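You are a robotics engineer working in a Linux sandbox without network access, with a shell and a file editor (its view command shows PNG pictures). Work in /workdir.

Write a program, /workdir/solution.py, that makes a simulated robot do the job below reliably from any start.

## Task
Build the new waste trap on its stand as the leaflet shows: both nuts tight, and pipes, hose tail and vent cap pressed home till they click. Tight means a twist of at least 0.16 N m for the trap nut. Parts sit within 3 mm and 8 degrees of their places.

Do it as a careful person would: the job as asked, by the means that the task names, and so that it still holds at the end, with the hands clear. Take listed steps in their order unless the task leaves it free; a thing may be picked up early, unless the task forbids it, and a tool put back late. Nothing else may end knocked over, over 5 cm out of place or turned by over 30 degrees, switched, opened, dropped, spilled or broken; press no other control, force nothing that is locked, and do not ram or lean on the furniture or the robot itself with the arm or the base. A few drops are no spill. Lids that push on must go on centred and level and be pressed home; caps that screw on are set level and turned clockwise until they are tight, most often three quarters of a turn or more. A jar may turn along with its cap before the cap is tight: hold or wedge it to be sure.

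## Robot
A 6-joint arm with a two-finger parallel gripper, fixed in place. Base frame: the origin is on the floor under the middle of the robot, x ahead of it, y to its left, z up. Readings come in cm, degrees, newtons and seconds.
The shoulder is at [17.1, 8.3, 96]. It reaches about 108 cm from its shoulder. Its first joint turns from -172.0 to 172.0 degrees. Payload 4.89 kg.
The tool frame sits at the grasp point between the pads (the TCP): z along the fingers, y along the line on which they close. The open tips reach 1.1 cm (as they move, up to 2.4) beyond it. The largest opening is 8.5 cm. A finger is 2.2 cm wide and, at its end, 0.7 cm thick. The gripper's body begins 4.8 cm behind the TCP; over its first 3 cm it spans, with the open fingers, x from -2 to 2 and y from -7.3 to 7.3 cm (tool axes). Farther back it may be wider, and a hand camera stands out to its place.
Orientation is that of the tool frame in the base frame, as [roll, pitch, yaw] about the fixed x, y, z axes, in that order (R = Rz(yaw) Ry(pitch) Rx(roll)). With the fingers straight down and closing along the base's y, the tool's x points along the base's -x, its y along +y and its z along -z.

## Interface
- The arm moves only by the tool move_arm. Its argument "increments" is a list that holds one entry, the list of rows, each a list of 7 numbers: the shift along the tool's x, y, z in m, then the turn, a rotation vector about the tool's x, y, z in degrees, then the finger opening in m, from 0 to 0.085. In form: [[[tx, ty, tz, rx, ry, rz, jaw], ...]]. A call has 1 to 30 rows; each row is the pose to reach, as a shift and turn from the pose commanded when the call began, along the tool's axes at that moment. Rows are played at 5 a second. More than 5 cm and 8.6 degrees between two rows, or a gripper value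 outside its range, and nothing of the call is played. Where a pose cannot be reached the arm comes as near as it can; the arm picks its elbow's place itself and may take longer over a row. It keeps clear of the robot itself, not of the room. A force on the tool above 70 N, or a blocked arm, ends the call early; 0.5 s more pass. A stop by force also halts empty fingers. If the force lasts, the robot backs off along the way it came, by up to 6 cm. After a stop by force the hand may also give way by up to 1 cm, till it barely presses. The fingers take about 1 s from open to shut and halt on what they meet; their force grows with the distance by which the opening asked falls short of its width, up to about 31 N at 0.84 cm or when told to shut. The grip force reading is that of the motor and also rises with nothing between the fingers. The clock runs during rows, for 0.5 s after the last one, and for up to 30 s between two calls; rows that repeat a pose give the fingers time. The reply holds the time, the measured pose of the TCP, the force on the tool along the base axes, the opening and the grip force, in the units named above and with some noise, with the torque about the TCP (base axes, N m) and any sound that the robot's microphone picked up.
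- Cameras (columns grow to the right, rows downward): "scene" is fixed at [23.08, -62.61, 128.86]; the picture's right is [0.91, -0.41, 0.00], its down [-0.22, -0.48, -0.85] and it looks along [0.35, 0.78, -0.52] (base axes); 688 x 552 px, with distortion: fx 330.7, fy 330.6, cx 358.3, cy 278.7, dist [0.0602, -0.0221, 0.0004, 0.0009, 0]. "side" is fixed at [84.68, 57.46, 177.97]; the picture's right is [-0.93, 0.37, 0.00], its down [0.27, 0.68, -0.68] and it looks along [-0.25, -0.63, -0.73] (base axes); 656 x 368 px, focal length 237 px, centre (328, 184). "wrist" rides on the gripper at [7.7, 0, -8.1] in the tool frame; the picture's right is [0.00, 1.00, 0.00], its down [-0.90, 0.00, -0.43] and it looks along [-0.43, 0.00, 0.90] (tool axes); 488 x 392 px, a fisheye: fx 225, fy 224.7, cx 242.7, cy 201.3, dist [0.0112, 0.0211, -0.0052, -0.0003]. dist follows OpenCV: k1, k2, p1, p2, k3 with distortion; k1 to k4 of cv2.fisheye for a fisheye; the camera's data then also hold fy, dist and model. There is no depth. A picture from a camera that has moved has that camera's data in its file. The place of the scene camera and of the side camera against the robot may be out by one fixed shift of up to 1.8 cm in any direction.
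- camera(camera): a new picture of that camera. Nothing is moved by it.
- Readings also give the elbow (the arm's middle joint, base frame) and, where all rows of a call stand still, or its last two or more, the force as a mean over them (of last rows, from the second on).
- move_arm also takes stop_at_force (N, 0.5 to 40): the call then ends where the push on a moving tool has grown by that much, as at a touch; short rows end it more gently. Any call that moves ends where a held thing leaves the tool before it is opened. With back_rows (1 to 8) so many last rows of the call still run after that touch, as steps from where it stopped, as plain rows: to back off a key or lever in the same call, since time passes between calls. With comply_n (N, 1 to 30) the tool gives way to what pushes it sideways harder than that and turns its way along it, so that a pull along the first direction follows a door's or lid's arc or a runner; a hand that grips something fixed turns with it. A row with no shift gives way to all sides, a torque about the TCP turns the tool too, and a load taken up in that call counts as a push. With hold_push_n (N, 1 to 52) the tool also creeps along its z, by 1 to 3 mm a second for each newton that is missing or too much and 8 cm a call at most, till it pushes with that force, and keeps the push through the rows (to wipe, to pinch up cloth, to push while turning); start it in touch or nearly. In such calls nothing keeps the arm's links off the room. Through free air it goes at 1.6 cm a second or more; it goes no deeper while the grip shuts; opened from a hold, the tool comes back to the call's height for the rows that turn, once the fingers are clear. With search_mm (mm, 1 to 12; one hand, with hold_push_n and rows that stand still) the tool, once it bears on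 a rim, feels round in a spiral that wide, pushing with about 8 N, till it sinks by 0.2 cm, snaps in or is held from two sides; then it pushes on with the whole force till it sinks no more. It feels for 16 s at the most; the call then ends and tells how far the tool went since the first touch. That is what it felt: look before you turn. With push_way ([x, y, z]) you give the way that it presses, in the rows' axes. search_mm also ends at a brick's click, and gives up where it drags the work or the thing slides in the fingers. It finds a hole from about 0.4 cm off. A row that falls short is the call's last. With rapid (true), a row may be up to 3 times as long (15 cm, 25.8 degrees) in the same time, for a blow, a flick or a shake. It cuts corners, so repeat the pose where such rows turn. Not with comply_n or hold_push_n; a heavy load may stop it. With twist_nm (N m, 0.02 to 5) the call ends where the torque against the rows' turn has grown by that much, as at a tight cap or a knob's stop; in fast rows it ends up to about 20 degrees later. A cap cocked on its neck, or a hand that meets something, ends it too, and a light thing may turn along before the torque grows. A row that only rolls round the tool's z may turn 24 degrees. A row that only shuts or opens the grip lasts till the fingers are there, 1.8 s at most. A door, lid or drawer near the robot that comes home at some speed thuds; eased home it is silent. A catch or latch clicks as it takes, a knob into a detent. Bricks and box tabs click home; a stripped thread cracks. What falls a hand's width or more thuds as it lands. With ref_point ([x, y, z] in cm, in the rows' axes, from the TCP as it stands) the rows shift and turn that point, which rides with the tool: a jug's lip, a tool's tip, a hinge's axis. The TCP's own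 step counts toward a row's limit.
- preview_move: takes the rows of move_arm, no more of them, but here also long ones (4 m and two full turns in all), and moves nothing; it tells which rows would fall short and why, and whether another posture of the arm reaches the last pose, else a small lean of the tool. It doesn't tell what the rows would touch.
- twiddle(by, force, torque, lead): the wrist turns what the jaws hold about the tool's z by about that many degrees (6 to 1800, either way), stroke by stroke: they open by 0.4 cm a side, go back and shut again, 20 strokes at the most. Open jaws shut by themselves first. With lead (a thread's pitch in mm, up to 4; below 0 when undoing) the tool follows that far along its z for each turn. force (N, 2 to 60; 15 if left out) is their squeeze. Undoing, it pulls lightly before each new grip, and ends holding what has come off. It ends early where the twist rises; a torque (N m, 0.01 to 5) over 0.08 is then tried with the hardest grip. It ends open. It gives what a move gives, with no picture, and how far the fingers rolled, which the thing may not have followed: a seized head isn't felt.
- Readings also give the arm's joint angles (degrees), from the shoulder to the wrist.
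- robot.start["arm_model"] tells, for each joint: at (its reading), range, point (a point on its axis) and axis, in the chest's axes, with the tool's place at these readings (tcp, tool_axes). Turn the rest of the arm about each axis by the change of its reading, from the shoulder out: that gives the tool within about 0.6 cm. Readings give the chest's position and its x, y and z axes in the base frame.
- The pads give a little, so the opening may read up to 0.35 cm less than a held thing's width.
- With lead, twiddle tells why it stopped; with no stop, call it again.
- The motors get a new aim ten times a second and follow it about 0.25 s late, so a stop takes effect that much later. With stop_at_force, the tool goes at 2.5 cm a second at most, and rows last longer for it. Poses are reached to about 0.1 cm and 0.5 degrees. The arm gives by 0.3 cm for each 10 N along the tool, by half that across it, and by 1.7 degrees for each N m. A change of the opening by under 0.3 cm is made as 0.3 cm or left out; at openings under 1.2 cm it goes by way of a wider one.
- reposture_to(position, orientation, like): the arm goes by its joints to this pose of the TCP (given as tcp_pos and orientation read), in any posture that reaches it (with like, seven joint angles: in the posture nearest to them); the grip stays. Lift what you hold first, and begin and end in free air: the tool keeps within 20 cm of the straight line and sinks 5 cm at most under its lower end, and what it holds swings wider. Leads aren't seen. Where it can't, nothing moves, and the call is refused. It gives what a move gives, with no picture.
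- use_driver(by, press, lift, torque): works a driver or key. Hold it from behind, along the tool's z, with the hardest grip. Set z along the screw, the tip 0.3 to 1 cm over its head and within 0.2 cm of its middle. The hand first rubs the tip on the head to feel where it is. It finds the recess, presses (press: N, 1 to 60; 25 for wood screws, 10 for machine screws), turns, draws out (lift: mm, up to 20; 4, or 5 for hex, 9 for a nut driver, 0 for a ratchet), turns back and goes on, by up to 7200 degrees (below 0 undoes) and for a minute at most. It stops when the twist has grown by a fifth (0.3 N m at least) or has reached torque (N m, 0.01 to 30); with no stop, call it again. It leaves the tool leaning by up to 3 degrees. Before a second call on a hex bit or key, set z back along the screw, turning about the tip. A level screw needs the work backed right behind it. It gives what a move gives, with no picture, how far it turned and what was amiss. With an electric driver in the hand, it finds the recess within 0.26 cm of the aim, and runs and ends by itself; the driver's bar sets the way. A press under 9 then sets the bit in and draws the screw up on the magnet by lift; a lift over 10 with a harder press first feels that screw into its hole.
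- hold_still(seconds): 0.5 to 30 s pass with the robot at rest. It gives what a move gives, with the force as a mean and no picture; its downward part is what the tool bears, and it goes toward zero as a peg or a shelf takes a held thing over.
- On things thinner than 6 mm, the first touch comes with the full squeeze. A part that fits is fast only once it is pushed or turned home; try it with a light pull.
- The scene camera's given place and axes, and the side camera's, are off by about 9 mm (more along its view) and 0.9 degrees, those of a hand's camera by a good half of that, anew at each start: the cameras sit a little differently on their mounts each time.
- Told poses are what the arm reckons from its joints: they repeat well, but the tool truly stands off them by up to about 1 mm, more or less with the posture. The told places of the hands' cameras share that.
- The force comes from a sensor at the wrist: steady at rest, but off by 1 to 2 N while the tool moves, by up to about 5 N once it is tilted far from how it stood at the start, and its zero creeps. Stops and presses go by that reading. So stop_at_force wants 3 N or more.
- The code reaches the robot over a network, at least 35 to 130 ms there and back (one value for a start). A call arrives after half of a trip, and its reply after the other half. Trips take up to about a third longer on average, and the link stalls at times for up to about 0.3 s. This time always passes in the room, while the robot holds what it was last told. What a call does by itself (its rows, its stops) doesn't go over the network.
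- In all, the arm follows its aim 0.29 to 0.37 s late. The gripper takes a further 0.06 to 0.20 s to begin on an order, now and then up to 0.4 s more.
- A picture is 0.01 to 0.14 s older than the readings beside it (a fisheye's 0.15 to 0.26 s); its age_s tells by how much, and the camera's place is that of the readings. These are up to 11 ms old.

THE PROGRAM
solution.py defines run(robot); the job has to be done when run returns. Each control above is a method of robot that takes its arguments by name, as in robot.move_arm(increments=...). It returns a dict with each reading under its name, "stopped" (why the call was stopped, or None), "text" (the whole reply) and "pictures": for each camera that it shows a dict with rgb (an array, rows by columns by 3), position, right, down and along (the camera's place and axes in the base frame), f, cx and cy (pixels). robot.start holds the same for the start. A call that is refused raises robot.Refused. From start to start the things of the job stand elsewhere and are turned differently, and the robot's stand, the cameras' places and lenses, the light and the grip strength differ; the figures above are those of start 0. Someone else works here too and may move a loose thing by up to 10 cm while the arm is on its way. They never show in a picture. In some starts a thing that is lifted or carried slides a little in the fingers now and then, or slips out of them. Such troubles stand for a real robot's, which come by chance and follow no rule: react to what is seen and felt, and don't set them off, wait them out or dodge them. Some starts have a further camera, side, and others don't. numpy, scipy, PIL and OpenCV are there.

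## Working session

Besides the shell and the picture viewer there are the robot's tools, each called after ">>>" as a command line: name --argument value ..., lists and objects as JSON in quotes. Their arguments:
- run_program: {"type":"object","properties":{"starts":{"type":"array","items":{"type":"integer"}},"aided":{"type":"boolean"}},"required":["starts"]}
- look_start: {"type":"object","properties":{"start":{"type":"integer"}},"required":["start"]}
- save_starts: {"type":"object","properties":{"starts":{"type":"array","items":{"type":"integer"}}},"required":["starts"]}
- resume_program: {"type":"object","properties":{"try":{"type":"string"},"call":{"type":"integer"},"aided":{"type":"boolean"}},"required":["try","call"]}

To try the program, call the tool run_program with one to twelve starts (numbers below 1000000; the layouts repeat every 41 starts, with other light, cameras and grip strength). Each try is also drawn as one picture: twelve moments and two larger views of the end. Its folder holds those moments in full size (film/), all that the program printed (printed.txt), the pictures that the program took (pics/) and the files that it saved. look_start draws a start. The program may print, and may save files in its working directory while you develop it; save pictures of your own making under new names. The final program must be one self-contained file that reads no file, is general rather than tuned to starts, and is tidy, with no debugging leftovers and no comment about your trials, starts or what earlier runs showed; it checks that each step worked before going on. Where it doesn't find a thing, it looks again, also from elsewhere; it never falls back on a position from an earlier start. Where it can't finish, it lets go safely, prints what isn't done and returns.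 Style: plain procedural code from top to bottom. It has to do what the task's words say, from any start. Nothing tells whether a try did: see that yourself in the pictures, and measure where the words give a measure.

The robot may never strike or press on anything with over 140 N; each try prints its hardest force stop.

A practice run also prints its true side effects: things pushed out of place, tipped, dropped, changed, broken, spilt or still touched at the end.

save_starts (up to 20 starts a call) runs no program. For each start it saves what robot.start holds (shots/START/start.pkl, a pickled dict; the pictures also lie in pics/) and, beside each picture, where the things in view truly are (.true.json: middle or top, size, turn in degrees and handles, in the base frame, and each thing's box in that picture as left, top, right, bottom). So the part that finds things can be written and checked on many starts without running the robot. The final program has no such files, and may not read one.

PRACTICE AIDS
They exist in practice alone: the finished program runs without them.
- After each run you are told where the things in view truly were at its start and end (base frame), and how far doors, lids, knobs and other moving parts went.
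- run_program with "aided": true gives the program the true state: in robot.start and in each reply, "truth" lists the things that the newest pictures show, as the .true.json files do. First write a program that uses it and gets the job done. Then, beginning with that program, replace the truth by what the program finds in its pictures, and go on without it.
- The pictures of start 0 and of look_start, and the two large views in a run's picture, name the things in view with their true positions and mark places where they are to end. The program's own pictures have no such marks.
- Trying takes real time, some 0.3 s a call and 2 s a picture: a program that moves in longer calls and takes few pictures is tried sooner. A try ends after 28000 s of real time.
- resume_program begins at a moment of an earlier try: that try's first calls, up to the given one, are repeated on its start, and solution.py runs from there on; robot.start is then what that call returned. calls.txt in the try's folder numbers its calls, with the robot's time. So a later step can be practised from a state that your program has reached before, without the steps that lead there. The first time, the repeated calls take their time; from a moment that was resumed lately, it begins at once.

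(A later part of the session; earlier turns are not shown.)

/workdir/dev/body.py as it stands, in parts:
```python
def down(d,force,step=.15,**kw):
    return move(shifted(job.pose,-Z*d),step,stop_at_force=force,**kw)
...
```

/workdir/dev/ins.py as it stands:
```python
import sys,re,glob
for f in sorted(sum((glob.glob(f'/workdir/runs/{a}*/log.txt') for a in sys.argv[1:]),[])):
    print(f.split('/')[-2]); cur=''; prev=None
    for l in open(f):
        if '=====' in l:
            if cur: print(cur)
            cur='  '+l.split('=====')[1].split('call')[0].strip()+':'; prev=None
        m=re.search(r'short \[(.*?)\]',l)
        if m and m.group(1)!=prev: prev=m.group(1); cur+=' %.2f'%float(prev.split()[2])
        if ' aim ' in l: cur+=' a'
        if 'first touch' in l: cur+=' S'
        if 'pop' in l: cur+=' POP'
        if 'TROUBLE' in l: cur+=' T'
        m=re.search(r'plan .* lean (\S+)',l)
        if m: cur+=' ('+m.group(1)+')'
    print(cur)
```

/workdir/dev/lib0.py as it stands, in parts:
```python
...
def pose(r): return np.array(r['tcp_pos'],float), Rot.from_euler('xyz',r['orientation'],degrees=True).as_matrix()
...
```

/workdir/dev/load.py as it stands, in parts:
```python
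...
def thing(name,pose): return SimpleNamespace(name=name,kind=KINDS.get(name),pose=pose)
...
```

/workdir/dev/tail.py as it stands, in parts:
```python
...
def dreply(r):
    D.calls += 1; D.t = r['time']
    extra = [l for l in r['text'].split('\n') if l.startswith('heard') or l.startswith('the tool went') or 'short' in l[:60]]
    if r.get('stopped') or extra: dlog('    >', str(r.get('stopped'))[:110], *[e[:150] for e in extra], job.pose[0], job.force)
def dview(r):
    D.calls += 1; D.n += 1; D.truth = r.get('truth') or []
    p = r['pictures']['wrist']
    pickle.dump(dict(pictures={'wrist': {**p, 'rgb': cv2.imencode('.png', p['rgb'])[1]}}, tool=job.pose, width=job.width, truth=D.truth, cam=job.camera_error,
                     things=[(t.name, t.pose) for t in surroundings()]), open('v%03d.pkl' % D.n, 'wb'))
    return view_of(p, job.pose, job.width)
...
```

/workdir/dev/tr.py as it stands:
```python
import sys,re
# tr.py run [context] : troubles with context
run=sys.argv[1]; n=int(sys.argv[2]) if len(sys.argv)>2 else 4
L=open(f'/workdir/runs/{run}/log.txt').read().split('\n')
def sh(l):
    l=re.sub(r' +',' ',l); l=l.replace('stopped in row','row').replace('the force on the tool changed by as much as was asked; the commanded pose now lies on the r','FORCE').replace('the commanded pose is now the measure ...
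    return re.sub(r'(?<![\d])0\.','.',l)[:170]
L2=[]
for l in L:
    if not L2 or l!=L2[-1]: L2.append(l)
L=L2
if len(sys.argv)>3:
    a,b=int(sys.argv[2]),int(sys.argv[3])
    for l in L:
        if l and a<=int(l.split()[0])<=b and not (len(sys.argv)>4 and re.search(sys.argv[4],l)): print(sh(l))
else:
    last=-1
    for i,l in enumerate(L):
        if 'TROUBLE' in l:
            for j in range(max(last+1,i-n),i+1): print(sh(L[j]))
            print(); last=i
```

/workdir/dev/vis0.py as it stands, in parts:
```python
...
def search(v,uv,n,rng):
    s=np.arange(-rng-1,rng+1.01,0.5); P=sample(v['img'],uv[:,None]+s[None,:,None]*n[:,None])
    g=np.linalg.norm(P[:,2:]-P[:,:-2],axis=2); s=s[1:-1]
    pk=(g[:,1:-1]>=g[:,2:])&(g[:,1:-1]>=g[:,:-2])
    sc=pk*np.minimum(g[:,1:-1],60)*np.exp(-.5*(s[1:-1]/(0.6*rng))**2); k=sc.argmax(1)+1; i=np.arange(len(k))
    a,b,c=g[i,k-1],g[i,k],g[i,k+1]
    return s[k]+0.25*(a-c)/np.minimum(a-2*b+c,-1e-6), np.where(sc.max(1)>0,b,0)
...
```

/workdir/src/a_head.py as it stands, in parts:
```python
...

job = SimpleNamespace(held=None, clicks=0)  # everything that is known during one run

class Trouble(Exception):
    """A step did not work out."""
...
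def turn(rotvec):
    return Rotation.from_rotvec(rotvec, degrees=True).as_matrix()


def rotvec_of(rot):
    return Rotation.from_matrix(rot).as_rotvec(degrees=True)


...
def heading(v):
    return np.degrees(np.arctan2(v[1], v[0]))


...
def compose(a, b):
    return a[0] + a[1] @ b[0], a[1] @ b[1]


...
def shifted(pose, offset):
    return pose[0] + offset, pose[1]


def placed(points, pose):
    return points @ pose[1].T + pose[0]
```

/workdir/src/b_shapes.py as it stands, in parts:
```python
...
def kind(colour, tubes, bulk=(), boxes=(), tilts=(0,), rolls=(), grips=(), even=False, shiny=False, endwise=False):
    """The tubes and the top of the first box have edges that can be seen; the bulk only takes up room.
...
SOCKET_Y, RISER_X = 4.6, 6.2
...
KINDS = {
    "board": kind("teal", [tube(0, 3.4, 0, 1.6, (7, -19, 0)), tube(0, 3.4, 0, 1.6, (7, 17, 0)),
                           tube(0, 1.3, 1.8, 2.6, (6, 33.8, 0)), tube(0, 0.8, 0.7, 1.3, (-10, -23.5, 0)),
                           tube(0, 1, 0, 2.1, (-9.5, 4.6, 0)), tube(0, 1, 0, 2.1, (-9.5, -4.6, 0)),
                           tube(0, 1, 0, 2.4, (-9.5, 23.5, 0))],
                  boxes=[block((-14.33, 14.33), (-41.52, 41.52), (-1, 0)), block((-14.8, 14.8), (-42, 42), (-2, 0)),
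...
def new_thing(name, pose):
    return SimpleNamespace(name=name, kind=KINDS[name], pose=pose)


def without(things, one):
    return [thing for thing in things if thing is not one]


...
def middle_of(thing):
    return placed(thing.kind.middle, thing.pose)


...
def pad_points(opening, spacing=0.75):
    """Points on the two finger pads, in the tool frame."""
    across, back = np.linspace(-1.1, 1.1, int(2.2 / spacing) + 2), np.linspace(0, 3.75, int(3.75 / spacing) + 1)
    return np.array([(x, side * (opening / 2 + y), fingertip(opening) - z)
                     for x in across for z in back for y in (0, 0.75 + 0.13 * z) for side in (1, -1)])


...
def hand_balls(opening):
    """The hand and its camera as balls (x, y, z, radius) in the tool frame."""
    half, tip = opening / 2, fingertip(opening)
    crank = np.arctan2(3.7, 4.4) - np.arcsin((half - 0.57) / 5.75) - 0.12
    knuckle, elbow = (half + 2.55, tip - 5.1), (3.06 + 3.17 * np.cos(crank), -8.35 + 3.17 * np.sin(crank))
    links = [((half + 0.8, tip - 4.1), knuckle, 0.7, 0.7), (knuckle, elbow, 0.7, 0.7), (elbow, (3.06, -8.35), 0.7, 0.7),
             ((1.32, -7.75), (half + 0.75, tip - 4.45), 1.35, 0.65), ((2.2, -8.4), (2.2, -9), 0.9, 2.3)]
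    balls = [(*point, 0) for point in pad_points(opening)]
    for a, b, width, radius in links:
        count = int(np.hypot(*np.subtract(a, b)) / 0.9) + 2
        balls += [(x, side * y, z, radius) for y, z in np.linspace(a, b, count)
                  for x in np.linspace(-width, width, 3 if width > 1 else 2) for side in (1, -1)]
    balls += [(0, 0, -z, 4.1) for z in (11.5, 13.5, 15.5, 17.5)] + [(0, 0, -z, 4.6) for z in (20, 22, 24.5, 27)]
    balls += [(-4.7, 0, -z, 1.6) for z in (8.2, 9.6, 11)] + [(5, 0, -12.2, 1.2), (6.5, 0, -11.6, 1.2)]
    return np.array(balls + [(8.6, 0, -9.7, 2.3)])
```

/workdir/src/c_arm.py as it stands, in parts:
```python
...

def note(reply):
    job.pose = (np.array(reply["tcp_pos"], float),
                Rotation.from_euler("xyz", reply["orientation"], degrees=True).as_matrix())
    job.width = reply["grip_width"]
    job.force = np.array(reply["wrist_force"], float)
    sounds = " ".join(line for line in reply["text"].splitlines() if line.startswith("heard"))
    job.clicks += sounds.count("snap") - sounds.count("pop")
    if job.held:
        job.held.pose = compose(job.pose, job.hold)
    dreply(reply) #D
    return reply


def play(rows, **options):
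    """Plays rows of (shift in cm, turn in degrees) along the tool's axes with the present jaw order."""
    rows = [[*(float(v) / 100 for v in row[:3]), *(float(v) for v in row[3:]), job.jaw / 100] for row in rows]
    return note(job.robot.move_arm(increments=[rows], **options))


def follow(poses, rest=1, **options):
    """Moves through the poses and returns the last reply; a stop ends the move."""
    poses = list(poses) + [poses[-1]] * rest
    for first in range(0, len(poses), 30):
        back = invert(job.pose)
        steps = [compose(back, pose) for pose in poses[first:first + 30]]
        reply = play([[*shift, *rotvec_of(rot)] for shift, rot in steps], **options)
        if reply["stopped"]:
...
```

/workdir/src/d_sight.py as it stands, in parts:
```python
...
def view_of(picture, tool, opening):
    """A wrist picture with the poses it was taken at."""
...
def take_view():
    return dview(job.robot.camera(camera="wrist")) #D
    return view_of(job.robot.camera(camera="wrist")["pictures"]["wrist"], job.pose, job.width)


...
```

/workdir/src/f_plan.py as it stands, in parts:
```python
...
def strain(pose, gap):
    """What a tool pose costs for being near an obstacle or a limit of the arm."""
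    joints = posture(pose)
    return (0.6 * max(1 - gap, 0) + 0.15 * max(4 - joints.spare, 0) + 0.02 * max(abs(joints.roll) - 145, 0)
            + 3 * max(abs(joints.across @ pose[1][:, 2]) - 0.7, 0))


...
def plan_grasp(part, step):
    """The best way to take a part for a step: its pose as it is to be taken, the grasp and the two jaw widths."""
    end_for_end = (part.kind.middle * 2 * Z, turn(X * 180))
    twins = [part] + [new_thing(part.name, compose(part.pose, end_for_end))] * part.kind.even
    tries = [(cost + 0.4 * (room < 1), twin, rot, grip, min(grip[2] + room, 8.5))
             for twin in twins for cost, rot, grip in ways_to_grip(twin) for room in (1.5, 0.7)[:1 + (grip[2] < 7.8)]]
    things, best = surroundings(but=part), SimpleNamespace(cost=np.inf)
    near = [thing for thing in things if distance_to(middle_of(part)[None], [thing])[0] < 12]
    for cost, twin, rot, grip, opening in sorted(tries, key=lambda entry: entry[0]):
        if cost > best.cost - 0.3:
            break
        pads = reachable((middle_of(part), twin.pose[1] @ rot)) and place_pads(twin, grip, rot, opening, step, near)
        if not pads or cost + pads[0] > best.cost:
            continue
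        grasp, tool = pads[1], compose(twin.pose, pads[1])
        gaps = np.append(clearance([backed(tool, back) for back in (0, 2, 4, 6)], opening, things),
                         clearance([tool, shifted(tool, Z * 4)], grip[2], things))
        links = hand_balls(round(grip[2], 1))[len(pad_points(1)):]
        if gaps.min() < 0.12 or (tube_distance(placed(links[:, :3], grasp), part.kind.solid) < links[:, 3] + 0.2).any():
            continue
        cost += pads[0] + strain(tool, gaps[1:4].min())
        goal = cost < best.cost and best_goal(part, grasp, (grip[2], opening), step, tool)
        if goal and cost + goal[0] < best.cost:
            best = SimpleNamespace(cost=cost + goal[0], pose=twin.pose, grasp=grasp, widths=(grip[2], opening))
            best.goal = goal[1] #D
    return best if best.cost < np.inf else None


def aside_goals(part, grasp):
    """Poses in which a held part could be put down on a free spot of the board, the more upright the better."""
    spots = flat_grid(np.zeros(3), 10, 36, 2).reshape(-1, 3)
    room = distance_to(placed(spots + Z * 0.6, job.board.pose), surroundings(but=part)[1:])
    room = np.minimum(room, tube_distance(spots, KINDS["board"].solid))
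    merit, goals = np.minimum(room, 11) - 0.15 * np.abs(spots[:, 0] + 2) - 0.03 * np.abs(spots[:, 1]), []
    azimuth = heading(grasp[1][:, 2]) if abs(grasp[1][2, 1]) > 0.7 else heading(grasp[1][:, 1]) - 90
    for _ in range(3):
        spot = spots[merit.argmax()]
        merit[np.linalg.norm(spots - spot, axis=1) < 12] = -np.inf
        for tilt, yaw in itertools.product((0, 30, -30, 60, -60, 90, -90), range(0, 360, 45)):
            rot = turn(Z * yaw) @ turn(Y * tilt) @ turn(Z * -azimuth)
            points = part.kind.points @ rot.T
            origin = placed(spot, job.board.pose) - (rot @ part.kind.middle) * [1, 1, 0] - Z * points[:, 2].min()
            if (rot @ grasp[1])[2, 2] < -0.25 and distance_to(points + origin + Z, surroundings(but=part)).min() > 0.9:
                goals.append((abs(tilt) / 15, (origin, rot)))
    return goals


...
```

View /tmp/a.png

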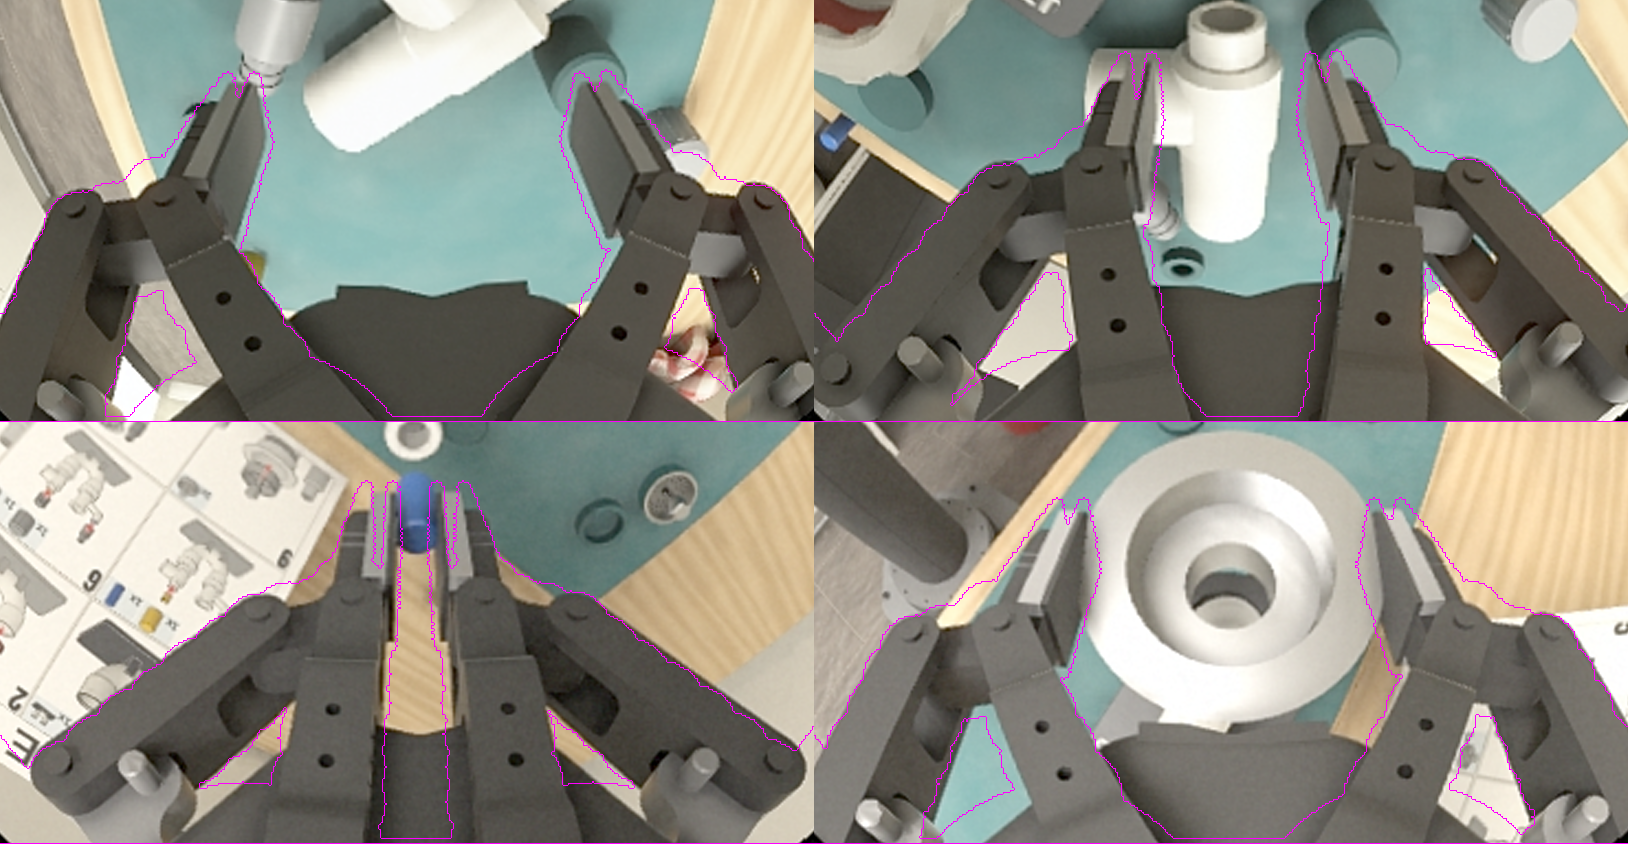

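```bash
cd /workdir; cat > dev/slide.py <<'E'
import sys,re,glob,numpy as np
for f in sorted(sum((glob.glob(f'/workdir/runs/{a}*/log.txt') for a in sys.argv[1:]),[])):
    name=''
    for l in open(f):
        if ' grip ' in l: name=l.split('grip')[1].rsplit(' ',2)[0]
        m=re.search(r'held \[(.*?)\] \[(.*?)\] sh (\S+) n (\d+) (?:ERR \[(.*?)\] tilt (\S+))?',l)
        if m:
            a,b=[np.array(x.split(),float) for x in m.groups()[:2]]; e=np.array((m.group(5) or '0 0 -.12').split(),float)+[0,0,.12]
            if np.abs(a).max()>.15 or np.abs(b).max()>4 or float(m.group(3))<.65 or np.abs(e).max()>.22: print(f.split('/')[-2],name,re.sub(' +',' ',l.strip()))
E
python3 dev/slide.py 018; python3 dev/tr.py 018_start2 253 330 'aim|built|before'; python3 dev/tr.py 018_start2 651 830 'aim|built|before|held|final'
```

```text
018_start1  nut 203 v37 held [ 0.02 -0.01 -0.06] [-0.81 -0.13 0.2 ] sh 0.76 n 95 ERR [-0.12 -0.1 0.17] tilt 2 yaw -172.0
018_start1  nut 336 v47 held [ 0.02 -0. 0.01] [ 1.05 -1.08 -0.27] sh 0.64 n 93 ERR [-0.09 -0.11 -0.07] tilt 1 yaw -69.0
018_start2  vent cap 1179 v166 held [ 0.02 -0. 0.02] [0. 0.53 0.26] sh 0.95 n 28 ERR [0.24 0.04 0.03] tilt 0 yaw -132.0
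018_start4  outlet tee 671 v89 held [-0. 0. 0.] [-3.61 -0.72 0.7 ] sh 0.59 n 48 ERR [ 0.04 0.04 -0.18] tilt 90 yaw 129.0
018_start4  outlet tee 678 v90 held [0.25 0.22 0.53] [ 0.58 16.62 -3.8 ] sh 0.65 n 58 ERR [0.01 0.75 0.32] tilt 1 yaw -172.0
 253 v43 held [ .02 -.02 .07] [-.37 .87 .37] sh .91 n 86 ERR [ .05 .02 -.07] tilt 165 yaw 117.0
 253 v43 aside 6.02 [ 72.73 -26.97 77.88] 90.00
 264 v43 > row 14: FORCE [ 72.77 -27.84 78.66] [-.8 2.5 1.9]
 276 v45 review hose tail [ 81.94 -32.01 76.62] tilt 85.0 sh .80 n 69 m 8 ERR [ .04 -.01 .02] tilt 90 yaw 41.0
 276 v45 review nut [ 72.95 -26.19 77.96] tilt 90.2 sh .87 n 179 m 40 ERR [ .05 -.09 -.04] tilt 90 yaw -180.0
 276 v45 plan 1.14 lean 30/60 (5.72 7.22) tcp [-.08 1.1 2.59] cam el 74
 282 v46 final nut [ 72.95 -26.19 77.96] tilt 90.1 sh .81 n 293 m 37 ERR [ .05 -.09 -.04] tilt 90 yaw -180.0
 288 v46 grip nut 5.72 5.64
 290 v47 held [-.01 .1 .02] [-.05 1.18 -.09] sh .77 n 125 ERR [ .05 -.03 -.02] tilt 90 yaw -179.0
 296 v48 held [-.07 -.06 .01] [.74 .28 1.21] sh .76 n 128 ERR [ .04 .07 -.05] tilt 1 yaw -108.0
 299 v49 held [-.03 .05 -.04] [.3 .28 .51] sh .80 n 129 ERR [ .1 .01 -.05] tilt 2 yaw -108.0
 303 v49 > row 12: FORCE [78.42 -.31 88.51] [1.7 2.5 .5]
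 303 v49 short [ .02 -.02 .05] [1.7 2.5 .5]
 316 v51 inspect nut [78.19 .62 86.65] tilt 1.0 sh .72 n 209 m 39 ERR [ .09 .02 -.25] tilt 0 yaw -108.0
 316 v51 off [ .01 -.02 -.14] .99
 325 v51 grip nut 5.72 5.64
 651 v83 grip outlet tee 2.80 2.72
 658 v84 TROUBLE the outlet tee slipped out of the fingers
 684 v88 review outlet tee [ 70.51 -12.05 91.98] tilt 49.4 sh .29 n 260 m -0 ERR [ 4.71 -2.85 14.18] tilt 91 yaw 5.0
 684 v88 refound outlet tee [65.91 -9.2 77.81] tilt 90.0 sh .86 n 308 m 48 ERR [ .11 -. .01] tilt 91 yaw 5.0
 692 v90 review outlet tee [65.87 -9.17 77.75] tilt 90.2 sh .87 n 283 m 69 ERR [ .07 .03 -.05] tilt 91 yaw 5.0
 692 v90 plan 1.65 lean 45/45 (2.80 4.30) tcp [-.22 -1.03 11.82] cam el 1
 702 v91 grip outlet tee 2.80 2.72
 706 v92 TROUBLE the outlet tee slipped out of the fingers
 730 v96 review outlet tee [65.7 -9.54 91.11] tilt 100.7 sh .25 n 246 m -0 ERR [-5. 4.56 13.31] tilt 90 yaw 72.0
 730 v96 refound outlet tee [ 70.81 -14.13 77.96] tilt 91.3 sh .86 n 293 m 51 ERR [ .11 -.03 .16] tilt 90 yaw 72.0
 739 v98 review outlet tee [ 70.84 -14.14 77.77] tilt 90.0 sh .86 n 262 m 50 ERR [ .14 -.04 -.03] tilt 90 yaw 72.0
 739 v98 plan 2.69 lean 33/60 (2.80 4.30) tcp [ .24 1.54 11.13] cam el 74
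 754 v99 grip outlet tee 2.80 2.76
 770 v102 > row 11: FORCE [78.33 -9.98 97.82] [-1.3 3.6 1.8]
 770 v102 short [. .09 3.14] [-1.3 3.6 1.8]
 772 v102 short [.01 .11 2.7 ] [-.8 3.9 1.2]
 784 v103 short [-.02 -.03 .35] [-1.2 3.7 1.8]
 801 v106 inspect outlet tee [76.68 -8.88 88.64] tilt .9 sh .81 n 263 m 59 ERR [-.02 .02 -.06] tilt 0 yaw -167.0
 801 v106 off [-.09 .08 . ] .91
 801 v106 yaw error 77.11
 817 v106 grip outlet tee 2.80 2.76
```

```bash
cd /workdir
python3 - <<'E'
def sub(p,pairs):
    s=open(p).read()
    for a,b in pairs:
        assert s.count(a)==1,(p,a,s.count(a))
        s=s.replace(a,b)
    open(p,'w').write(s)
sub('src/b_shapes.py',[
('for y in (0, 0.75 + 0.13 * z)','for y in (0, 0.72 + 0.42 * z)'),
('''    balls += [(0, 0, -z, 4.1)''','''    balls += [(x, y, -6, 1.1) for x in (-1, 1) for y in (-2, -1, 0, 1, 2)]
    balls += [(0, 0, -z, 4.1)'''),
('''    return SimpleNamespace(name=name, kind=KINDS[name], pose=pose)''','''    return SimpleNamespace(name=name, kind=KINDS[name], pose=pose, step=None)'''),
('''def without(things, one):
    return [thing for thing in things if thing is not one]
''','''def without(things, *some):
    return [thing for thing in things if not any(thing is one for one in some)]
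'''),
])
sub('src/a_head.py',[('job = SimpleNamespace(held=None, clicks=0)','job = SimpleNamespace()')])
sub('src/c_arm.py',[
('''def note(reply):
''','''def listen(reply):
    """Keeps count of the joints that are heard to click home or to come undone."""
    sounds = " ".join(line for line in reply["text"].splitlines() if line.startswith("heard"))
    job.clicks += sounds.count("snap") - sounds.count("pop")
    job.popped |= "pop" in sounds
    return reply


def note(reply):
'''),
('''    sounds = " ".join(line for line in reply["text"].splitlines() if line.startswith("heard"))
    job.clicks += sounds.count("snap") - sounds.count("pop")
    if job.held:
        job.held.pose = compose(job.pose, job.hold)
    dreply(reply) #D
    return reply
''','''    if job.held:
        job.held.pose = compose(job.pose, job.hold)
    dreply(reply) #D
    return listen(reply)


def came_free(reply):
    return "left the tool" in str(reply["stopped"])


def check_hold(reply):
    """Notices when the held part has slipped out; it is then to be looked for below the hand."""
    if came_free(reply):
        note(job.robot.hold_still(seconds=1))
    if job.width < min(job.grip_width - 0.3, 0.4):
        part, job.held = job.held, None
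        part.pose = shifted(part.pose, Z * (job.board.pose[0][2] + 1.5 - middle_of(part)[2]))
        raise Trouble(f"the {part.name} slipped out of the fingers")
'''),
('''    return note(job.robot.move_arm(increments=[rows], **options))
''','''    reply = note(job.robot.move_arm(increments=[rows], **options))
    if job.held:
        check_hold(reply)
    return reply
'''),
])
sub('src/d_sight.py',[
('''    return dview(job.robot.camera(camera="wrist")) #D
    return view_of(job.robot.camera(camera="wrist")["pictures"]["wrist"], job.pose, job.width)''',
'''    reply = listen(job.robot.camera(camera="wrist"))
    dview(reply) #D
    return view_of(reply["pictures"]["wrist"], job.pose, job.width)'''),
])
sub('src/f_plan.py',[
('''        cost += pads[0] + strain(tool, gaps[1:4].min())
''','''        cost += pads[0] + strain(tool, gaps[1:4].min()) + 3 * sum(
            np.linalg.norm(tool[0] - miss[0]) < 2.5 and np.linalg.norm(rotvec_of(tool[1].T @ miss[1])) < 25 for miss in job.misses)
'''),
('(0, 30, -30, 60, -60, 90, -90), range','(0, 30, -30, 60, -60, 90, -90, 135, -135, 180), range'),
])
E
cat > src/g_steps.py <<'E'


# ---------------------------------------------------------------- the steps of the leaflet

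def built(name):
    return next(thing for thing in job.built if thing.name == name)


def seat_of(step):
    """Where the part of a step stands when it has been set down."""
    return placed(step.seat, built(step.base).pose), turn(Z * (heading(job.stand.pose[1][:, 0]) + step.yaw))


def new_step(name, base, seat, mouth, pads_above, drop, sinks=0.0, yaw=0, place=""):
    """seat is the part's place in the frame of its base; it first meets something at the height mouth over that,
    may be let go at the height drop and sinks further as it is screwed or pressed home.
    The pads must keep above the height pads_above on the part."""
    def goals(part, grasp):
        origin, rot = seat_of(step)
        turns = range(-120, 121, 20) if part.kind.rolls else range(0, 360, 15)
        return [((by != 0) * (0.4 + abs(by) / 300) * bool(part.kind.rolls), (origin, turn(Z * by) @ rot)) for by in turns]

    step = SimpleNamespace(name=name, base=base, seat=np.array(seat), mouth=mouth, pads_above=pads_above, drop=drop,
                           sinks=sinks, yaw=yaw, goals=goals, title=place + name)
    return step


STEPS = [new_step("seal", "stand", (0, SOCKET_Y, -0.42), 0.42, 0.47, 0.17, place="inlet "),
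         new_step("seal", "stand", (0, -SOCKET_Y, -0.42), 0.42, 0.47, 0.17, place="outlet "),
         new_step("nut", "stand", (0, SOCKET_Y, -0.3), 0.78, 0.3, 0.3, 0.9, place="inlet "),
         new_step("nut", "stand", (0, -SOCKET_Y, -0.3), 0.78, 0.3, 0.3, 0.9, place="outlet "),
         new_step("inlet pipe", "stand", (0, SOCKET_Y, -2.6), 3.6, 3.8, 0.8, 0.1, yaw=90),
         new_step("outlet tee", "stand", (0, -SOCKET_Y, -2.6), 3.6, 3.8, 0.8, 0.1, yaw=-90),
         new_step("check valve", "inlet pipe", (RISER_X, 0, 6.42), 1.5, 1.0, 0.7),
         new_step("vent float", "outlet tee", (0, 0, 9.2), 1.4, 1.0, 0.6),
         new_step("hose tail", "inlet pipe", (RISER_X, 0, 6.92), 2.2, 0.1, 0.5, 0.1),
         new_step("vent cap", "outlet tee", (0, 0, 9.3), 2.3, 0.1, 0.55, 0.13),
         new_step("gasket", "inlet pipe", (0, 0, 8.6), 0, 0.22, 0.25),
         new_step("bowl", "inlet pipe", (0, 0, 7.22), 2.18, 0.5, 0.55),
         new_step("strainer", "bowl", (0, 0, 2.42), 2.2, 2.3, 0.55)]


def steps_left():
    return [step for step in STEPS if not any(part.step is step for part in job.built)]


def names_left(known=()):
    """The names of the parts that are neither built in nor among the known ones."""
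    names = [step.name for step in steps_left()]
    for part in known:
        if part.name in names:
            names.remove(part.name)
    return names
E
grep -h "  off" runs/018_start*/log.txt -B1 | grep -v '^--' | paste - - | awk '{print $4,$5, $(NF-3),$(NF-2),$(NF-1),$NF}' | sed 's/\[[0-9. ]*//' | sort | awk '{k=$1; if($2~/[a-z]/&&$2!="off")k=k" "$2; z=$(NF-1); if(z=="]")z=$(NF-2); gsub(/\]/,"",z); a[k]=a[k]" "z} END{for(k in a)print k":"a[k]}'
```

```text
check valve: -0.08 -0.03 -0.06 -0.08
vent float: -0.01 -0.06 0.01 -0.01
strainer: 0.1 0.09 0.08
nut: -0.1 -0.15 -0.1 -0.13 -0.14 -0.14 -0.14 -0.15 0.02 -0.15 -0.08 -0.11 -0.11 -0.13 -0.16 -0.09 -0.11
gasket: 0.06 0.02 0.04 0.03
hose tail: -0.09 -0.19 -0.13 -0.1 -0.18 -0.04 -0.22 -0.07
inlet pipe: -0.07 -0.09 0.03 0.01 0.11 -0.04 0.12 0.03 -0.06 0.11 -0. 0.09 0.13 0.14 0.1 0.07 -0.07
seal: 0.06 0.08 0.07 0.11 0.06 0.09 0.08 0.11
bowl: -0.06 -0.08 -0.79 -0.12 -0.73 -0.76
vent cap: -0.02 -0.06 -0.04 -0.14 -0.02 -0.12 -0.2
outlet tee: -0.05 0.01 -0.12 -0.08 0. 0.05 0.03 0. 0.08 -0.03 -0.09 -0.1 0.03 0.02 0. -0.01 tee
```

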